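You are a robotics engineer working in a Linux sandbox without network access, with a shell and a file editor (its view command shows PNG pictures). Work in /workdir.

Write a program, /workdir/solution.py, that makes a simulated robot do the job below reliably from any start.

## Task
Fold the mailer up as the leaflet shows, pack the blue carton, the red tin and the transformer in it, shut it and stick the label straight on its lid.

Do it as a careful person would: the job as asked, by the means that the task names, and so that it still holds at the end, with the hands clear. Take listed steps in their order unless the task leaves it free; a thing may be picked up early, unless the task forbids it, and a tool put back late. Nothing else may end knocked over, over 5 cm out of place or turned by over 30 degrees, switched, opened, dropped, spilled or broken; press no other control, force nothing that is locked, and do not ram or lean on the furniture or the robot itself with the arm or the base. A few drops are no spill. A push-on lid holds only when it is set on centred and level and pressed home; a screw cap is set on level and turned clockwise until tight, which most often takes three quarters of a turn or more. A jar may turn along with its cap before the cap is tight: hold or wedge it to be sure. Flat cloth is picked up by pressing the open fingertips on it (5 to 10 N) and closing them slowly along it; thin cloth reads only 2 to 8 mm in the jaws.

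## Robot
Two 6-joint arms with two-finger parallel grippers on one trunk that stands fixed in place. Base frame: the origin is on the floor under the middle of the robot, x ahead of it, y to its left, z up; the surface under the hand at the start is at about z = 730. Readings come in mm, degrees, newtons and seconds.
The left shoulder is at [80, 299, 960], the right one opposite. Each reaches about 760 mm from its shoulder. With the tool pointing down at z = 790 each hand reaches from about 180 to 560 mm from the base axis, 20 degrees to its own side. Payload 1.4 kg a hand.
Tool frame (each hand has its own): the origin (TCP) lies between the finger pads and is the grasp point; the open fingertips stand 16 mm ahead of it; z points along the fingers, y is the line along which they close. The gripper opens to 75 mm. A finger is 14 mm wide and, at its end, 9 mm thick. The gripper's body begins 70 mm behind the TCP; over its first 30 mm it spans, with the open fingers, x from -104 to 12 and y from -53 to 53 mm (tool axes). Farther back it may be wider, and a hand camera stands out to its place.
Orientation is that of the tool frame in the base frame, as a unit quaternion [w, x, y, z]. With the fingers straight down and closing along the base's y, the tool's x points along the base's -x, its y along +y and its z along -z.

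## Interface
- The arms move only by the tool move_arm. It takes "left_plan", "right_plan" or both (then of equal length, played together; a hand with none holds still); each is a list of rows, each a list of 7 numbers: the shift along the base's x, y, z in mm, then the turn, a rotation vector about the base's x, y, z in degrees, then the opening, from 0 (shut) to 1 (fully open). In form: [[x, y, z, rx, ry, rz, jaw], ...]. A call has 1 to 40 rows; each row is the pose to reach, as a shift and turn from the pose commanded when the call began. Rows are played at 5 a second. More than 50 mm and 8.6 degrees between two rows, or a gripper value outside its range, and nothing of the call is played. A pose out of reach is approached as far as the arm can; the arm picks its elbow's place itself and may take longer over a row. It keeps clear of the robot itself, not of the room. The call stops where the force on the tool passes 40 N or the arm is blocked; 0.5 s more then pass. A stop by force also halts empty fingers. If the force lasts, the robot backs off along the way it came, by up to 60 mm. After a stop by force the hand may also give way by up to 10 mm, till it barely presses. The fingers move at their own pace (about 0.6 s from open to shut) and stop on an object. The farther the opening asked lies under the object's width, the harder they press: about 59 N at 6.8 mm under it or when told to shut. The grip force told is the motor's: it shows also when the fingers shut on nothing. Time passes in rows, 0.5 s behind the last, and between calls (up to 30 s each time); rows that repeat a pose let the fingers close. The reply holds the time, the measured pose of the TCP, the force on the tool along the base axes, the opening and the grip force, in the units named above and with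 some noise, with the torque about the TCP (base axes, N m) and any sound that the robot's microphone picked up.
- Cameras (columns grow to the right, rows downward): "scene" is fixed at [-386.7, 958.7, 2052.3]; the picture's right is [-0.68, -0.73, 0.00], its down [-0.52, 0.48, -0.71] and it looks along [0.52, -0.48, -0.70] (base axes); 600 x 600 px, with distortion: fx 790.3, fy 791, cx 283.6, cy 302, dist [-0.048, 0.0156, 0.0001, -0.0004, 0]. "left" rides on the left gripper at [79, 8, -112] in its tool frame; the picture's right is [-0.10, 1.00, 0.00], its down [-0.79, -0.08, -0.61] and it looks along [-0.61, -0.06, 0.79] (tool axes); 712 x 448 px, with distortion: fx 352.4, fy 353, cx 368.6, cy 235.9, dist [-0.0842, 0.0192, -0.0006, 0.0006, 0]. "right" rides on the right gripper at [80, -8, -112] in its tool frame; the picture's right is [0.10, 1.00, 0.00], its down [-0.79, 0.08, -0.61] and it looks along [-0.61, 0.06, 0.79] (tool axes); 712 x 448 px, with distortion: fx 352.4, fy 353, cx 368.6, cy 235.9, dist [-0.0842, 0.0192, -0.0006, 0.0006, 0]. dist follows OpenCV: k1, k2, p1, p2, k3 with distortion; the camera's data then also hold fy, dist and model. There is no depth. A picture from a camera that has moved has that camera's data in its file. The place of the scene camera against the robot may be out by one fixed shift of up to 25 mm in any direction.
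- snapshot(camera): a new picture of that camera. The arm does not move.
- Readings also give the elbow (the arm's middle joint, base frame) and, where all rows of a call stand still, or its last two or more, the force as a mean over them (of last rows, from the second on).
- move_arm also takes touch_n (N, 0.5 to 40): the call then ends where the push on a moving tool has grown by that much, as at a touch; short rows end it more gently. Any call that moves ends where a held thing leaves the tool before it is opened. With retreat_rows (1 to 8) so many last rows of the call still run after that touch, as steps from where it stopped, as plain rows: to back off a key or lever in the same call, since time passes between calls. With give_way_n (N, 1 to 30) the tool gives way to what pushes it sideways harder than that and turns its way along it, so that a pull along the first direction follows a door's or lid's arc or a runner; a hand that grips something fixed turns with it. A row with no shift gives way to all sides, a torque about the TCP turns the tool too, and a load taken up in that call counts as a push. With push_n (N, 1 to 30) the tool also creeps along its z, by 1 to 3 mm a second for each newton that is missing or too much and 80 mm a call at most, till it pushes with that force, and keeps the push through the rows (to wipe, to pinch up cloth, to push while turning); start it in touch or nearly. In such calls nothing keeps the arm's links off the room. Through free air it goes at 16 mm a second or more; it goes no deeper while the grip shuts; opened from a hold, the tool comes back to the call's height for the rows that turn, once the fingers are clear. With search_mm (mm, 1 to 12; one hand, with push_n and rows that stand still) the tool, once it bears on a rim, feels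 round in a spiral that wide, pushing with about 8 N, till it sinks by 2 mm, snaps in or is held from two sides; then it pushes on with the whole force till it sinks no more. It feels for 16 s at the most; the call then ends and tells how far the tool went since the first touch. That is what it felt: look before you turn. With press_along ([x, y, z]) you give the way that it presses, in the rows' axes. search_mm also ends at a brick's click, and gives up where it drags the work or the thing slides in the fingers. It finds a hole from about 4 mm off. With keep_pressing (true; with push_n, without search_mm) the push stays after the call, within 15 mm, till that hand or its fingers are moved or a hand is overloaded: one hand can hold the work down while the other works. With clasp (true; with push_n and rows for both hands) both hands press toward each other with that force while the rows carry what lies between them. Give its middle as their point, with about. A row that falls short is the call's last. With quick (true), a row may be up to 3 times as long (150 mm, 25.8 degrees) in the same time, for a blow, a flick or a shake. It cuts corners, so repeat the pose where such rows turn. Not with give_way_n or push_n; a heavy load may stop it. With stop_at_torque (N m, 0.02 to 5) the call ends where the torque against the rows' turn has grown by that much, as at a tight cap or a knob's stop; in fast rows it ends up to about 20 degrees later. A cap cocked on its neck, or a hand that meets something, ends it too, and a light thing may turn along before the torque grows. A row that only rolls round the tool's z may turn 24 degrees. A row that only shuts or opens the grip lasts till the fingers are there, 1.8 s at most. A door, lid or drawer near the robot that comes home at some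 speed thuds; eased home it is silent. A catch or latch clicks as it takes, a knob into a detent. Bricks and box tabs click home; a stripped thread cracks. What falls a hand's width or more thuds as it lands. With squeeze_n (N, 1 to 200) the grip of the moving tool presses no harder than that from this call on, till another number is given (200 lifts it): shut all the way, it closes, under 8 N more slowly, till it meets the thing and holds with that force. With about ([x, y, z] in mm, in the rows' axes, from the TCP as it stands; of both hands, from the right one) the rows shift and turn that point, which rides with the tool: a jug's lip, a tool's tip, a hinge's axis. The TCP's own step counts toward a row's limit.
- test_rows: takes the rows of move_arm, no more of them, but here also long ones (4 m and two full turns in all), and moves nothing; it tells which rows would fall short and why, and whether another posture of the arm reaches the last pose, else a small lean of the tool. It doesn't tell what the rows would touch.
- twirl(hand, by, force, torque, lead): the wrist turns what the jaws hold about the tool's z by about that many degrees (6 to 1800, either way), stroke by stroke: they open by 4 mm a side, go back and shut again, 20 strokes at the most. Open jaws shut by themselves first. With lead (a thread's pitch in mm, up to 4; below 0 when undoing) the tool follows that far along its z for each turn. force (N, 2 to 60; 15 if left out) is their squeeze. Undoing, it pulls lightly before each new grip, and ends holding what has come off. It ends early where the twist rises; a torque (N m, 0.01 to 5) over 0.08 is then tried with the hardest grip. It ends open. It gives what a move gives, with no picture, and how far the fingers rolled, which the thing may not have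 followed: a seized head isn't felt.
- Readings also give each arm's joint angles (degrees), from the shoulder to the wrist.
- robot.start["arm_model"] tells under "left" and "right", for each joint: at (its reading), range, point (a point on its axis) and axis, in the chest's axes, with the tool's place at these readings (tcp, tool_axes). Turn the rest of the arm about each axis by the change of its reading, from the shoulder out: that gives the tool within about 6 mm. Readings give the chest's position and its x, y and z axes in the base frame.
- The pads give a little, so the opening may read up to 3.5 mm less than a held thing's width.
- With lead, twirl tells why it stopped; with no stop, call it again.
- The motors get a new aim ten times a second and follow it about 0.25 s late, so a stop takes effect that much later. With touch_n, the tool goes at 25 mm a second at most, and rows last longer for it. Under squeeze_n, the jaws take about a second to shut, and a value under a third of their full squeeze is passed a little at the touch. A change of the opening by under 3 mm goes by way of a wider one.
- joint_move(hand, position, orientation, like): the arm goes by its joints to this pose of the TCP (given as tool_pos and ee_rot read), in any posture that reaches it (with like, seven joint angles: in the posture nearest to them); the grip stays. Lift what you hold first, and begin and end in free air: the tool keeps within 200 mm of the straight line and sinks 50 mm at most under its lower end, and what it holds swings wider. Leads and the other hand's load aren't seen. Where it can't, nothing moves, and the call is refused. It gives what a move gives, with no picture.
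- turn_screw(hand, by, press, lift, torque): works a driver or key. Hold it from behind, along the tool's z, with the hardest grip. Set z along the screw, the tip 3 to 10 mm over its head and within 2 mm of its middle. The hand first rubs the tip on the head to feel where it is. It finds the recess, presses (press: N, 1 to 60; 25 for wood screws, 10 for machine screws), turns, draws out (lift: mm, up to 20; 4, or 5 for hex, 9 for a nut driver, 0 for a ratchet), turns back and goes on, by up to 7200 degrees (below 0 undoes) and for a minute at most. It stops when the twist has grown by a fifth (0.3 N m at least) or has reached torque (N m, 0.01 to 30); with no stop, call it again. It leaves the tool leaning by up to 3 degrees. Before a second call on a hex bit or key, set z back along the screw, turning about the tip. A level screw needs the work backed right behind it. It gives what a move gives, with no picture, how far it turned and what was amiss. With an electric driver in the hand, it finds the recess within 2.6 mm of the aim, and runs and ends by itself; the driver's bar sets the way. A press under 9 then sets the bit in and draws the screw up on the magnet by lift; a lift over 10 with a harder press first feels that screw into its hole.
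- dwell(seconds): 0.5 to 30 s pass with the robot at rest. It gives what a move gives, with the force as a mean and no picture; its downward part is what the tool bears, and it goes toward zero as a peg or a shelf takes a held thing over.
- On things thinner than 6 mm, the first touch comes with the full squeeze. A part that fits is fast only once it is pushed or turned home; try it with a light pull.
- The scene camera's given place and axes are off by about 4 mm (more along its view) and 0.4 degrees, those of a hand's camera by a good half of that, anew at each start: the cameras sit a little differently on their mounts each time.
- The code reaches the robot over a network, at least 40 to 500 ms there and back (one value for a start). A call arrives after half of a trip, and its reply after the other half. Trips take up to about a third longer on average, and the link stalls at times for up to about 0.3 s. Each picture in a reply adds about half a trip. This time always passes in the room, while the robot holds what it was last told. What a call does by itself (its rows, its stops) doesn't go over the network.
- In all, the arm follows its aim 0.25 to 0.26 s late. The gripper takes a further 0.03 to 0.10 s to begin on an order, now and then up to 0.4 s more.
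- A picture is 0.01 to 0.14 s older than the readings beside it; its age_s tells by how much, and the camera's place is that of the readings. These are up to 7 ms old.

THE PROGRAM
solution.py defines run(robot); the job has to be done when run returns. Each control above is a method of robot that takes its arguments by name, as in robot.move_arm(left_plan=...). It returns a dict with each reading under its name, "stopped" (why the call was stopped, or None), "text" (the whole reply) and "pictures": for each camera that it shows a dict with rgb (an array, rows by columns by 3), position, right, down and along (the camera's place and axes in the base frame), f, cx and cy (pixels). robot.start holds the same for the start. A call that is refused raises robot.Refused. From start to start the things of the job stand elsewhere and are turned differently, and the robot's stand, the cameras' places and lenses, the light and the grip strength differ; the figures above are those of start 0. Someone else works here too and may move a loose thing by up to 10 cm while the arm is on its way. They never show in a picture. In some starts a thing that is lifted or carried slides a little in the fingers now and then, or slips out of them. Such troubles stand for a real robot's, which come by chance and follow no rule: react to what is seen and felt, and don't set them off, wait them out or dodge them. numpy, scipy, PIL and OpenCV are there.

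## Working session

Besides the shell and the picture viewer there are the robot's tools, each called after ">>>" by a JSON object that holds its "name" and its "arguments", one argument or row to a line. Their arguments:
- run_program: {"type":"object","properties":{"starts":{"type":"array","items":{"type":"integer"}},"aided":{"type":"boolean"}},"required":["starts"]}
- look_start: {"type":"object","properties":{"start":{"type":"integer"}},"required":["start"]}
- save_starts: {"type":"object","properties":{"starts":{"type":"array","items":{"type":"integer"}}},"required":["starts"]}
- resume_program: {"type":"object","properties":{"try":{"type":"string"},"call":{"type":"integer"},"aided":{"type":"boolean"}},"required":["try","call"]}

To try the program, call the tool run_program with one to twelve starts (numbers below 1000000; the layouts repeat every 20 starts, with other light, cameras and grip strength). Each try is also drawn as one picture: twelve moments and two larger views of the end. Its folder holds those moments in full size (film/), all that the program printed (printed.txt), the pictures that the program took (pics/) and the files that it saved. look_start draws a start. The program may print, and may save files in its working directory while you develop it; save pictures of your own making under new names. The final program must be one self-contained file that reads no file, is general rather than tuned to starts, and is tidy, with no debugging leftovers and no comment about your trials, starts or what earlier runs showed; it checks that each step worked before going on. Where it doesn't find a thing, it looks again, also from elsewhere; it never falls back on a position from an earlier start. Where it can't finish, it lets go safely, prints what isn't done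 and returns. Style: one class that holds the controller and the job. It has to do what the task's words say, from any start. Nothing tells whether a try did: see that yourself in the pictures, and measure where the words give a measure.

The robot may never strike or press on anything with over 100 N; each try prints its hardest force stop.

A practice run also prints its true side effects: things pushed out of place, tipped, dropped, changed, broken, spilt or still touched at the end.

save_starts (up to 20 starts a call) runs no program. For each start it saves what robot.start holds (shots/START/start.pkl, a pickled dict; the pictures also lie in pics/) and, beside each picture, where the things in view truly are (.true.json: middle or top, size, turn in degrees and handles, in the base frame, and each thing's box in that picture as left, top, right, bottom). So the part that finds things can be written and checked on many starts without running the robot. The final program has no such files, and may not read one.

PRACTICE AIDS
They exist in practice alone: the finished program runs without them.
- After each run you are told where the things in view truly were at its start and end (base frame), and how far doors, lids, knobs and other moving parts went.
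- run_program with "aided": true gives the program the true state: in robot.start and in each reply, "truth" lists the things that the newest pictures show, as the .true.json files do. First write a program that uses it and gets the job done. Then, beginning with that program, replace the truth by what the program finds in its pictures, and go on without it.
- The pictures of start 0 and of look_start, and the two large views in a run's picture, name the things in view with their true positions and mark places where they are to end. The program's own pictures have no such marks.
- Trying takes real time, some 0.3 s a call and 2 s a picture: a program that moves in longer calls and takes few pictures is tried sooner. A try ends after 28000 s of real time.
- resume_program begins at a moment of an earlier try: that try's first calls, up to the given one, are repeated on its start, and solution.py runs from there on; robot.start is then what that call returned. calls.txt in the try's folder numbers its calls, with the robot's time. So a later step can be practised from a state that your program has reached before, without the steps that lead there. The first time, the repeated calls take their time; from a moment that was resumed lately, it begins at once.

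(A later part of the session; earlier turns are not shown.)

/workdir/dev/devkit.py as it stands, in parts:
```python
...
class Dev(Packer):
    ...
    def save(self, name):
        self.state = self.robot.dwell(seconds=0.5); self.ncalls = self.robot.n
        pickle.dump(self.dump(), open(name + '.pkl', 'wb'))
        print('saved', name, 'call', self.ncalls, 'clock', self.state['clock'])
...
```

```bash
cd /workdir && cat src/e_pack.py
```

```text
    # ---- the goods

    def fit_good(self, name, views, near, least=0.3):
        """A good's pose from views of it near a place, or from a pose that is about right; None where they disagree.

        It is taken to lie flat unless it reaches over the board's edge or does not look flat."""
        good = GOODS[name]
        x, y = near[:2] - self.home[:2]
        inside = np.all(np.abs(self.local(near[:3])[:2]) < (57, 84))
        z = BOARD_Z + good.half_size[2] + CARD * inside - np.interp(x, [290, 325], [0, 11])
        yaws = range(0, 360, 30) if len(good.parts) > 1 and len(near) == 3 else [0]
        spread, yaw = ((8, 8, 3, 12, 5, 5), 0) if len(near) == 3 else ((4, 4, 3, 5, 5, 5), near[3])
        for loose in (0, 1)[int(x > 275 or y > 360):]:
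            start = near if loose and len(near) > 3 else np.r_[near[:2], z, yaw, 0, 0]
            pose, quality = self.fit_thing(views, good.parts, start,
                                           np.multiply(spread, (1, 1, loose, 1, loose, loose)), yaws)
            if quality > least:
                return pose
        return None

    def find_good(self, name):
        """Looks for a good where it was last seen, then all over the left side of the board and in the mailer."""
        colour, z = GOODS[name].parts[0].colour, BOARD_Z + 14
        places = [self.goods.pop(name)[:3]] if name in self.goods else []
        places += [self.placed([x, y, 14], self.home)
                   for x, y in ((170, 260), (270, 160), (30, 290), (280, 340), (-60, 170))]
        for place in places + [self.placed([0, 0, 14])] + places:
            for _ in range(3):
                view = self.peek("left", place, (260, 300, 340))
                aimed, place = place, self.spot(view, colour, z, place, 260)
                if place is None or np.linalg.norm(place - aimed) < 35:
                    break
            pose = None if place is None else self.fit_good(name, [view], place)
            if pose is not None:
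                self.goods[name] = pose
                return
        raise self.Failed(f"the {name} was not found")

    def grasps(self, name):
        """The ways to grip a good, the plainest first. Skewed or rolled jaws straighten it as they close."""
        good, pose, found = GOODS[name], self.goods[name], []
        square = len(good.parts) > 1
        for turn, skew, roll, pitch in product(range(0, 360, 90 if square else 15),
                                               (0, 10, -10, 20, -20)[:5 if square else 1],
                                               (0, 9, -9), range(good.pitches[0] % 6 + 6, 76, 6)):
            heading, width = (pose[3] + turn + skew + 180) % 360 - 180, 2 * good.half_size[turn % 180 == 0]
            if abs(heading) < 125:
                awkward = (abs(heading) / 10 + abs(pitch - np.clip(pitch, *good.pitches))
                           + 1.5 * abs(skew) + 3 * abs(roll))
                found.append((awkward, Grasp(self.turn(z=turn + skew) @ self.turn(x=roll), pitch, width,
                                             min(WIDE, width + 17 + abs(skew) / 2), 1 + abs(roll) / 4)))
        return [grasp for _, grasp in sorted(found, key=lambda pair: pair[0])]

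    def over(self, name, grasp, up):
        """The open hand at some height on its way down to a good; far to the left it comes in under the bench."""
        pose = self.goods[name]
        frame = self.attitude(pose) @ grasp.turn
        rot = frame @ self.tilt(-grasp.pitch, 0, 0)
        away = np.interp(up, [20, 55], [0, 0.6]) * max(0, pose[1] - self.home[1] - 285)
        point = pose[:3] + frame @ [-GOODS[name].offset, 0, grasp.height]
        return Waypoint(point - rot @ GRIP + [0, -away, up], rot, grasp.jaw)

    def pick(self, name, blocked, confirmed):
        """Grips a good and lifts it; returns the tool's pitch on it and where it sits in the hand, or None.

        A last look from close by has to show it in its place, unless that place is confirmed already.
        The tool's orientation is added to the blocked ones where it meets something on the way down."""
        def over(up, jaw=None):
            return self.over(name, grasp, up)._replace(jaw=grasp.jaw if jaw is None else jaw)

        def room_of(choice):
            if any(np.linalg.norm(self.turn_between(rot, self.over(name, choice, 0).rot)) < 20 for rot in blocked):
                return -99
            return min(self.room("left", self.over(name, choice, up), boxes) for up in (0, 20, 45, 80))

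        boxes = self.obstacles(but=name)
        room, grasp = self.best(self.grasps(name), room_of)
        self.check(room > -6, f"the {name} lies out of the hand's reach")
        try:
            self.travel("left", over(80))
            lag = self.settle("left", over(40), tolerance=1.5, tries=2)
            pose = self.fit_good(name, [self.look("left")], self.goods[name])
            if pose is not None and np.linalg.norm(pose[:3] - self.goods[name][:3]) < 12:
                self.goods[name] = pose
            elif not confirmed:
                self.go("left", [over(80)])
                return None
            self.go("left", [self.moved(over(up), lag) for up in (35, 20, 0)], step=8, hold=1)
            self.check(self.pose("left")[0][2] - over(0).pos[2] < 11, "the hand stopped short")
        except self.Failed:
            blocked.append(over(0).rot)
            self.go("left", [self.moved(self.here("left"), [0, -10, 25]), over(80)])
            self.resync()
            return None
        self.go("left", [self.moved(over(0, 0), lag)], hold=5, squeeze_n=30)
        pos, rot = self.pose("left")
        if abs(self.width("left") + 1 - grasp.width) > 5:
            self.go("left", [self.moved(over(0), lag)] * 2 + [over(up) for up in (20, 45, 80)], squeeze_n=200)
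            return None
        self.go("left", [over(up, 0) for up in (20, 45, 80)], step=20)
        return grasp.pitch, (self.goods[name][:3] - pos) @ rot * [1, 0, 1]

    def stow(self, name, pitch, held):
        """Sets a good down in its place in the mailer, or beside it for a new grip where this one does not suit.

        Tells whether it was then seen in its place."""
        good, width = GOODS[name], self.width("left")
        (x, y), tool, lean, rest = good.slot, np.clip(pitch, *good.pitches), -good.slot[1] / 5, CARD
        if abs(pitch - tool) > 13:
            others = [self.local(pose[:3])[:2] for other, pose in self.goods.items() if other != name]
            x, y = max(((20, 225), (120, 240), (20, 300)),
                       key=lambda spot: min(110, *np.linalg.norm(np.subtract(others, spot), axis=1)))
            tool, lean, rest = np.clip(pitch, 15, 47), 0, 0
        rest += good.half_size[2] + 0.5 + 0.6 * good.half_size[0] * (abs(self.sin(pitch - tool)) + abs(self.sin(lean)))

        def put(ahead, z, jaw=0.0):
            return self.at([x + ahead, y, z], self.turn(x=-lean) @ self.tilt(-tool, 0, 0), jaw, held)

        self.travel("left", put(-26, 130), holding=name, hold=2)
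        if self.width("left") < width - 6 or width < 20:
            return False
        lag = self.settle("left", put(-6, 80), tolerance=1.5, tries=2)
        self.go("left", [self.moved(put(*place), lag) for place in ((-6, 45), (-5, rest + 6))], step=15)
        self.go("left", [self.moved(put(0, rest), lag)], step=3, hold=1)
        self.go("left", [self.moved(put(0, rest, width + 6), lag)], hold=2)
        self.go("left", [self.moved(put(*place, width + 6), lag)
                         for place in ((-3, 35), (-4, 90), (-26, 130))], squeeze_n=200)
        self.goods[name] = np.r_[self.placed([x, y, rest]), self.box[2], 0, 0]
        self.travel("left", self.lookout("left"))
        views = self.locate(("lid",))
        if (x, y) != good.slot:
            return False
        pose = self.fit_good(name, [views[int(y > 0)]], self.goods[name][:3], least=0.18)
        if pose is not None:
            self.goods[name] = pose
        return pose is not None

    def stowed(self, name):
        """Whether a good lies flat in its place, clear of where the lid's flap and wings go."""
        good, pose = GOODS[name], self.goods[name]
        corners = self.local(np.vstack([part.corners for part in good.parts]) @ self.attitude(pose).T + pose[:3])
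        return (np.abs(self.local(pose[:3])[:2] - good.slot).max() < 16 and corners[:, 0].min() > -51
                and np.abs(corners[:, 1]).max() < 76 and corners[:, 2].max() < 34)

    def pack(self, name):
        blocked, confirmed = [], False
        for _ in range(7):
            if not self.stowed(name):
                place, grip = self.goods[name][:3], self.pick(name, blocked, confirmed)
                if not (grip and self.stow(name, *grip)):
                    self.find_good(name)
                confirmed = np.linalg.norm(self.goods[name][:3] - place) < 6
        self.check(self.stowed(name), f"the {name} could not be packed")

    def pack_goods(self):
        self.reach("right", [self.lookout("right")])
        middle = self.placed([170, 260, 14], self.home)
        view = self.peek("left", middle, (340,))
        self.see_bench(view)
        spots = {name: self.spot(view, good.parts[0].colour, middle[2], middle, 260) for name, good in GOODS.items()}
        self.goods = {name: np.r_[spot, 0, 0, 0] for name, spot in spots.items() if spot is not None}
        for name in reversed(GOODS):
            self.find_good(name)
        for name in GOODS:
            self.pack(name)
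        self.travel("left", self.lookout("left"))

    # ---- the label

    def see_label(self, place, yaw):
        """The pose of the label where it lies level around a place, or None."""
        view = self.peek("right", place, (220, 260))
        place = self.spot(view, "white", place[2], place, 110)
        if place is None:
            return None
        pose, quality = self.fit_thing([view], LABEL, np.r_[place, yaw, 0, 0], (4, 4, 0, 4, 0, 0))
        return pose if quality > 0.5 else None

    def take_label(self):
        """Pinches the end of the label that overhangs its feeder, and peels it off."""
        def grip(ahead, up, jaw=0.0):
            turn = self.turn(z=pose[3])
            rot = turn @ self.tilt(-60, 0, 90)
            return Waypoint(pose[:3] + turn @ [ahead - 45, 0, up] - TIP * rot[:, 2], rot, jaw)

        poses = (self.see_label(self.placed([x, y, 75], self.home), self.home[2])
                 for x, y in ((170, -275), (120, -220), (200, -320), (170, -275)))
        pose = next((pose for pose in poses if pose is not None), None)
        self.check(pose is not None, "the label was not found on its feeder")
        self.go("right", [grip(-50, 100, 30), grip(-35, 45, 30), grip(-25, 12, 30)])
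        lag = self.settle("right", grip(11, 0, 30))
        self.go("right", [self.moved(grip(11, 0, jaw), lag) for jaw in (15, 0)], hold=4)
        self.go("right", [grip(9, 10), grip(4, 25), grip(-5, 50), grip(-20, 80)], step=8)

    def label_in_hand(self):
        """Shows the label to the left camera; returns its turn in the jaws and its held end's place there, or None."""
        rot, tip = self.tilt(-50, 0, 90), self.placed([-20, LABEL_AT[1], 150])
        self.go("right", [Waypoint(tip + [0, 0, 20] - TIP * rot[:, 2], rot, 0),
                          Waypoint(tip - TIP * rot[:, 2], rot, 0)])
        self.go("left", [self.gaze(tip + [75, -12, -24], self.tilt(-6, 12, -90), 280)._replace(jaw=0)], hold=1)
        pos, rot = self.pose("right")
        start = np.r_[pos + TIP * rot[:, 2] + self.turn(y=46) @ [34, 0, 0], 0, 0, 46]
        pose, quality = self.fit_thing([self.look("left")], LABEL, start, (3, 4, 0, 5, 0, 3))
        self.go("left", [self.lookout("left")._replace(jaw=0)])
        return (pose[3], (pose[:3] - 34 * self.attitude(pose)[:, 0] - pos) @ rot * [1, 0, 1]) if quality > 0.4 else None

    def lay_label(self, skew, held):
        """Sets the label's far end on the lid, bends the rest down, and pins it while the sticky finger lets go."""
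        def grip(x, z, jaw=0.0):
            return self.at([x, LABEL_AT[1], z], self.tilt(-50, 0, 90) @ self.turn(y=skew), jaw, held)

        along, path = (np.arange(50) + 0.5) / 50, []
        for slope, loose in ((46, 79), (36, 79), (26, 79), (16, 79), (8, 79), (0, 79), (0, 50), (0, 35)):
            bend = slope + (40 - slope) * along ** 2
            path.append((LABEL_AT[0] - 34 + loose * (1 - self.cos(bend).mean()), 61.5 + loose * self.sin(bend).mean()))
        lag = self.settle("right", grip(path[0][0], path[0][1] + 6))
        x, z = path[-1]
        self.go("right", [self.moved(grip(*p), lag) for p in path], step=5, hold=1)
        self.hold_down("left", (LABEL_AT[0] + 22, LABEL_AT[1]), self.tilt(5, 28, -90), 75, force=8, level=60)
        self.go("right", [self.moved(grip(x, z + 2, 7.5), lag), self.moved(grip(x, z + 5, 15), lag)], hold=2)
        self.go("right", [grip(x - 8, z + 5, 15), grip(x - 20, z + 8, 15), grip(x - 22, z + 25, 15)], step=5)
        self.go("left", [self.moved(self.here("left"), [0, 0, z]) for z in (0, 15)]
                + [self.lookout("left")._replace(jaw=0)])
        self.go("right", [grip(-40, 140, 15), self.lookout("right")])

    def label_on_lid(self, views):
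        """Whether the views show the label straight in its place."""
        pose, quality = self.fit_thing(views, LABEL,
                                       np.r_[self.placed([*LABEL_AT, 60]), self.box[2], 0, 0], (4, 4, 0, 4, 0, 0))
        off = np.linalg.norm(self.local(pose[:3])[:2] - LABEL_AT)
        return quality > 0.5 and abs(pose[3] - self.box[2]) < 5 and off < 12

    def press_label(self):
        """Dabs the label down all over with both fingertips, from its middle line outward."""
        def tip(x, jaw, z, force=0.0):
            return self.at([LABEL_AT[0] + x, LABEL_AT[1], z], self.tilt(-3, 0, 0), jaw, (4, 0, TIP), (0, 0, -force))

        self.go("right", [self.parked("right")])
        self.reach("left", [tip(0, 0, 115), tip(37, 0, 75)])
        for jaw, way in ((0, -1), (26, 1), (52, -1)):
            self.go("left", [tip(x, jaw, z, force) for x in way * np.linspace(-37, 37, 6)
                             for z, force in ((69, 0), (64, 0), (60, 4), (59.5, 6), (59.5, 6), (69, 0), (69, 0))])
        self.go("left", [tip(-20, 52, 130)])

    def stick_label(self):
        for _ in range(3):
            self.take_label()
            grip = self.label_in_hand()
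            if grip:
                break
        self.check(grip, "the label did not come off its feeder")
        for _ in range(3):
            if grip:
                self.lay_label(*grip)
                grip = not self.label_on_lid(self.locate()) and self.label_in_hand()
        self.press_label()
        views = self.see_lid()
        self.check(self.folds["lid"] > 90, "the lid came open again")
        self.check(self.label_on_lid(views), "the label does not lie straight in its place")

    # ---- the job

    def steps(self):
        return [("finding the mailer", self.calibrate),
                ("the front wall", self.raise_front),
                ("the back wall", self.raise_back),
                ("the right ears", self.fold_right_ears),
                ("the right wall", self.fold_right_side),
                ("the left wall", self.fold_left_side),
                ("packing the goods", self.pack_goods),
                ("the lid's wings", self.fold_wings),
                ("the tuck flap", self.crease_flap),
                ("shutting the lid", self.shut_lid),
                ("the label", self.stick_label)]

    def withdraw(self):
        """Lowers a good that is held till it touches, lets go, and takes both hands up and away."""
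        for hand in HANDS:
            if self.jaw[hand] == 0 and self.width(hand) > 20:
                with suppress(self.Failed, self.robot.Refused):
                    self.go(hand, [self.moved(self.here(hand), [0, 0, 6 - self.fingertip(hand)[2]])], touch_n=4)
            here = self.here(hand, np.clip(self.width(hand) + 8, 30, WIDE))
            for path in ([here] * 3, [self.moved(here, [0, 0, 60], back=50)], [self.parked(hand)]):
                with suppress(self.Failed, self.robot.Refused):
                    self.go(hand, path, squeeze_n=200)

    def work(self):
        steps = self.steps()
        for k, (name, step) in enumerate(steps):
            try:
                step()
            except Exception as reason:
                print(f"Stopped: {reason}. Not done: {', '.join(name for name, _ in steps[k:])}.")
                self.withdraw()
                return
        self.both(lambda hand: [self.parked(hand)])
        print("The mailer is folded, packed, shut and labelled.")


def run(robot):
    Packer(robot).work()
```

```bash
cd /workdir && python - <<'E'
from PIL import Image, ImageDraw
S=[102,117,86,90,92,93,98,116,119,128]
for n,part in enumerate((S[:5],S[5:])):
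    out=Image.new('RGB',(1500,5*330))
    for i,s in enumerate(part):
        im=Image.open(f'runs/119_start{s}/film.png').convert('RGB')
        cells=[(k%4*320+60,k//4*200) for k in range(12)]
        for j,k in enumerate((7,8,9,10)):
            x,y=cells[k]; out.paste(im.crop((x,y+25,x+200,y+200)).resize((290,254),Image.LANCZOS),(j*292,i*330+30))
        out.paste(im.crop((120,600,520,1000)).resize((328,328),Image.LANCZOS),(1170,i*330))
        ImageDraw.Draw(out).text((5,i*330+8),f'start {s}',fill='white')
    out.save(f'/tmp/check119_{n}.png')
E
python - <<'E'
import re
for r,s in [(119,s) for s in (102,117,86,90,92,93,98,116,119,128)]+[(117,97)]:
    L=[l.split() for l in open(f'/workdir/runs/{r}_start{s}/calls.txt')]
    t=''.join({'move_arm':'m','snapshot':'s','dwell':'d','joint_move':'J'}[l[3]] for l in L)
    t=re.sub(r's(ds)+','L',t); t=re.sub(r'm+',lambda m:str(len(m[0])),t)
    print(s,t[t.index('1L1L')+58:])
E
```

```text
102 5LL5L9LL15LL11L4L11LL10LL7L1L1L1L1L1L3L12LL2L12LL3L12LL6LL3d2LL5d2LL15d1d1LL1L6L11LL10LL1
117 0LL15LL11L4L9LL10LL8L1L1L1L3L12LL2L6L1L3L12JJLL2L11LL6LL3d2LL5d2LL15d1d1LL1L7L10LL10LL1
86 5LL5L9LL15LL11L4L9LL10LL8L1L1L1L3L12LL2L11LL3L12LL1L3L13LL6LL3d2LL5d2LL15d1d1LL1L9L9LL10LL1
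90 5LL5L10LL15LL11L4L10LL10LL8L1L1L1L1L1L3L12LL3L12LL4L12LL3L2L3L12LL6LL3d2LL9d2LL15d1d1LL1L9L12LL10LL1
92 L10LL16LL11L4L10LL10LL8L1L1L1L3L3L3L12LL3L6L2L12JJLL3L12LL6LL3d2LL6d2LL13d1d1LL1L9L10LL10LL1
93 0LL15LL11L4L10LL10LL6L1L1L1L3L11LL2L12LL3L12LL1L2L6L2L12JJLL6LL3d2LL5d2LL15d1d1LL1L9L12LL10LL1
98 L5LL5L10LL15LL11L4L10LL10LL8L1L1L1L1L3L12LL2L12LL3L12LL1L2L13LL6LL3d2LL5d2LL13d1d1LL1L7L12LL10LL1
116 5LL5L10LL15LL11L4L10LL10LL8L1L1L1L3L12LL4L3L3L12LL3L12LL6LL3d2LL6d2LL15d1d1LL1L9L12LL10LL1
119 5LL10L4L10LL10LL8L1L1L1L1L1L3L12LL2L13LL2L11LL6LL3d2LL7d2LL15d1d1LL1L7L12LL10LL1
128 5LL5L10LL15LL11L4L9LL10LL8L1L1L1L3L11LL2L13LL3L12LL6LL3d2LL7d2LL13d1d1LL1L8L12LL10LL1
97 LL15LL11L4L19
```

View /tmp/check119_0.png

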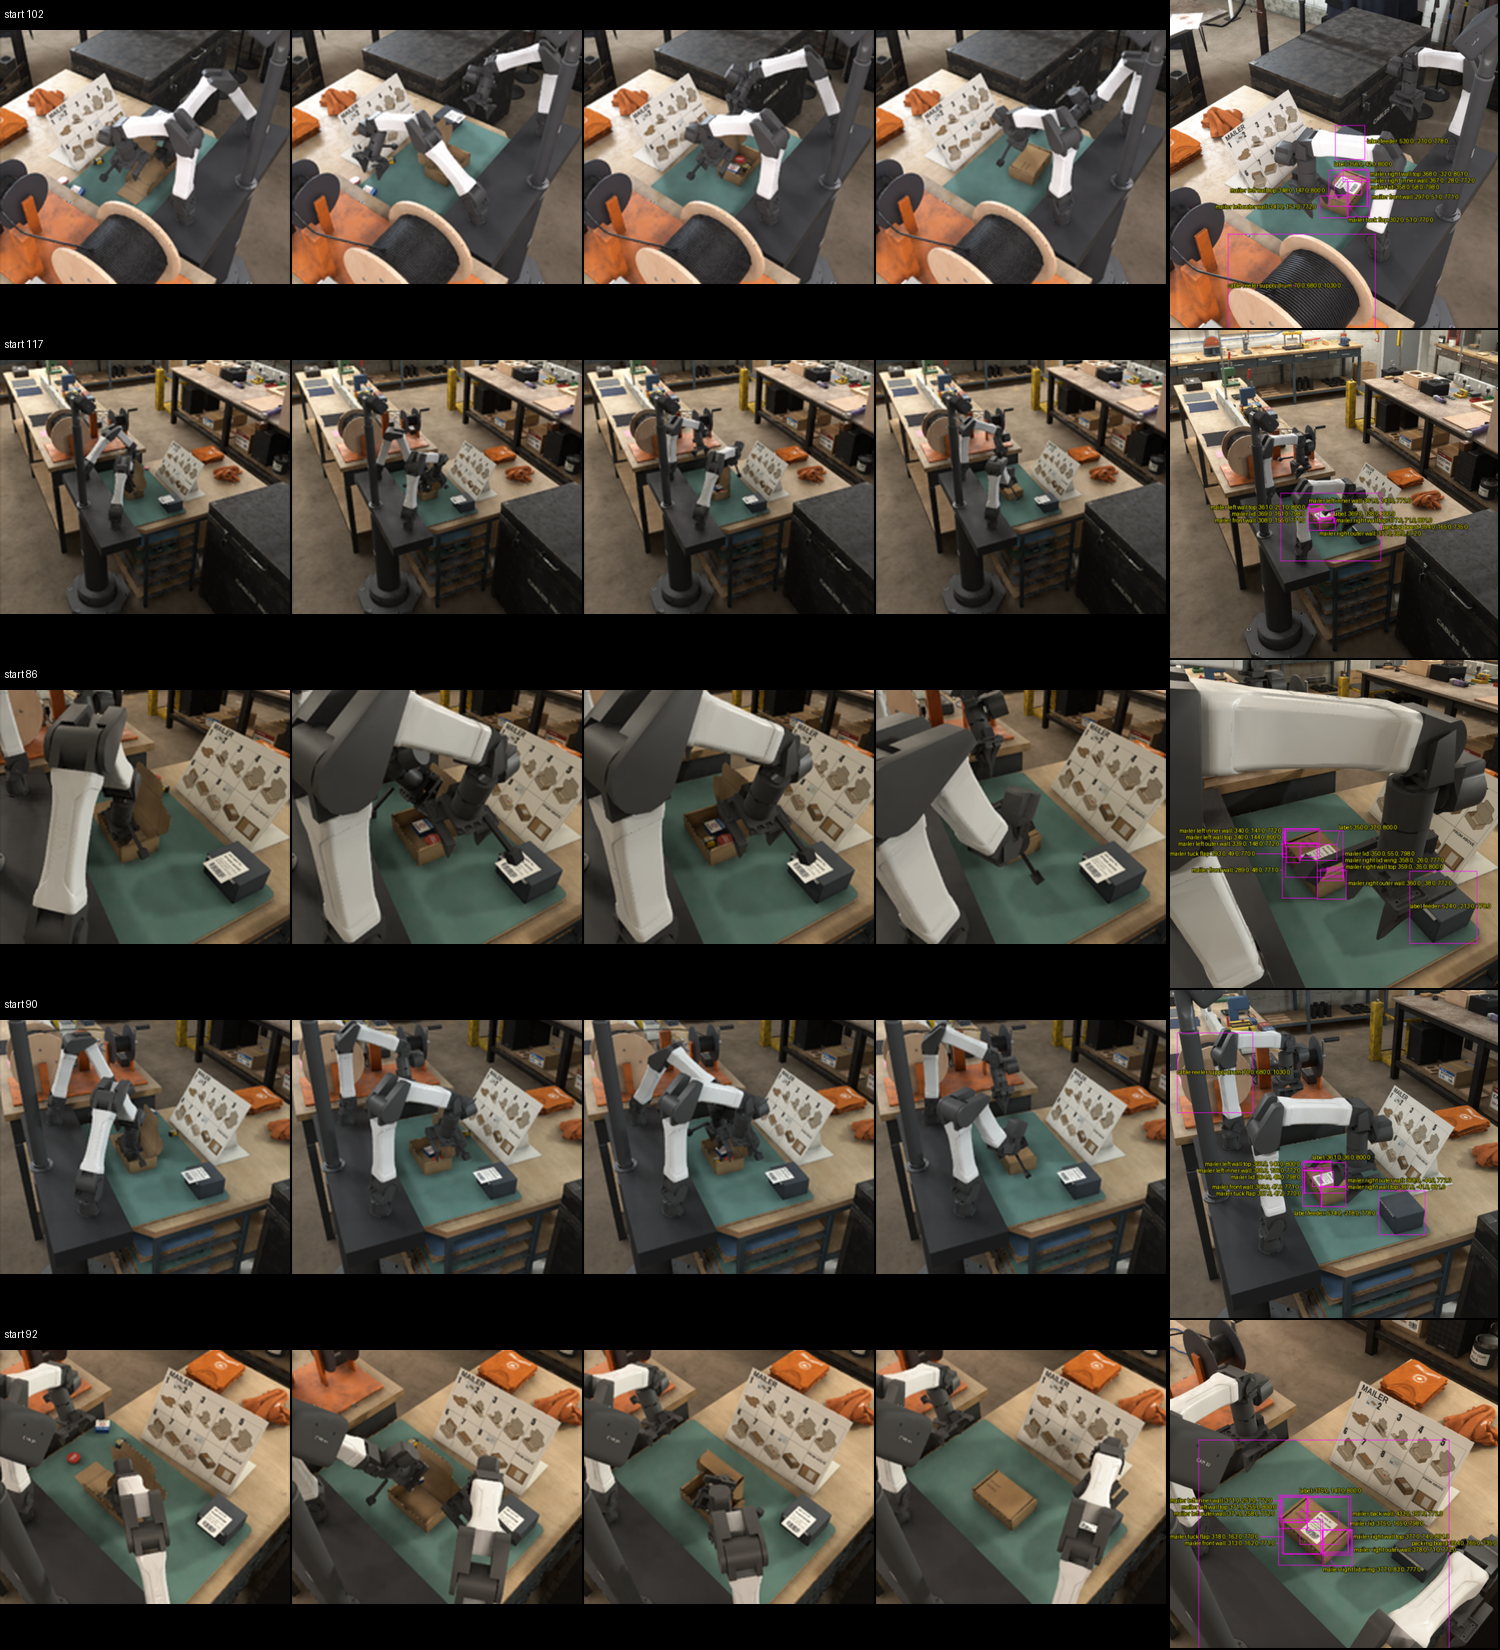

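View /tmp/check119_1.png

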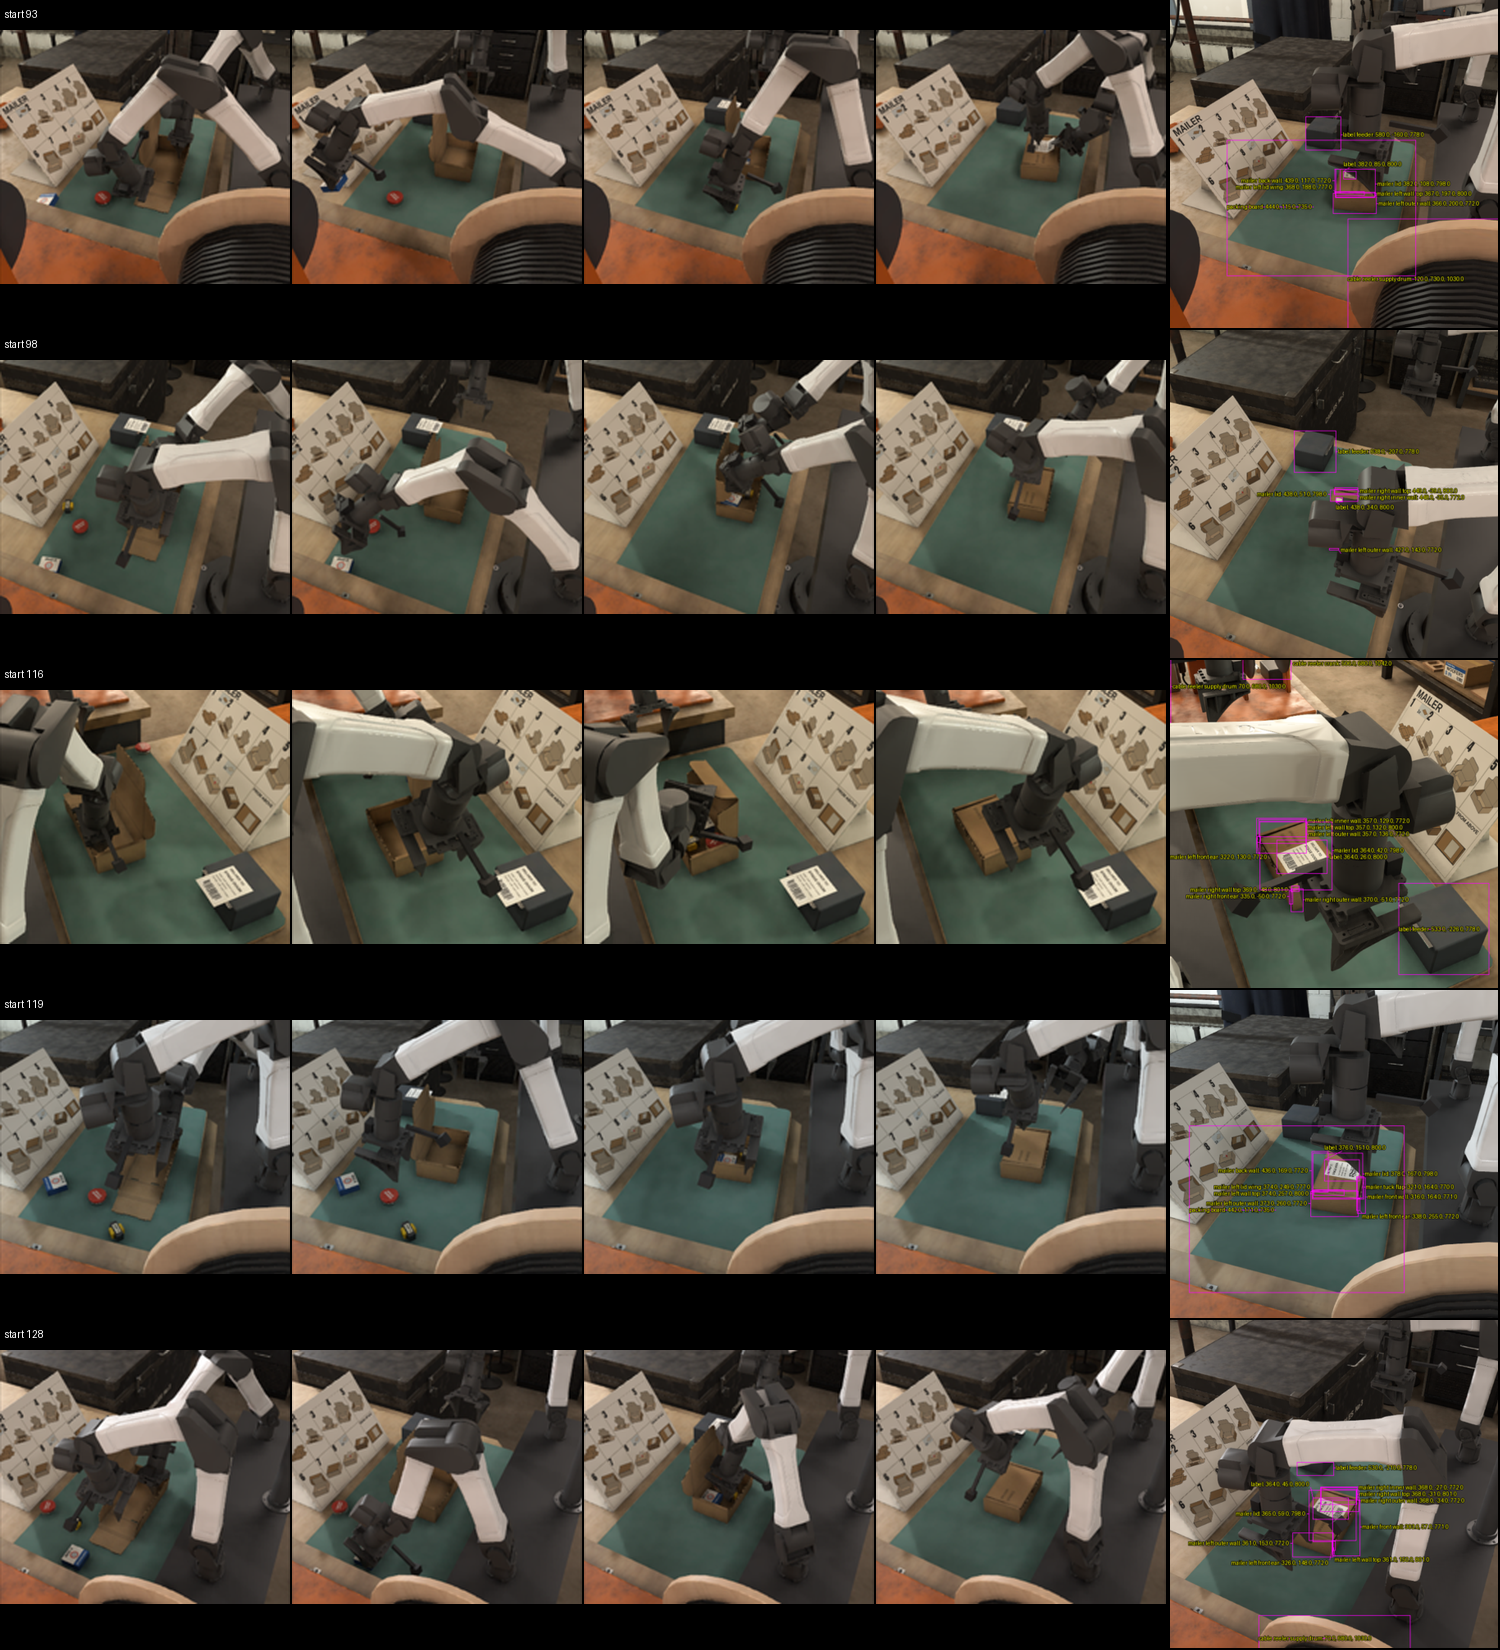

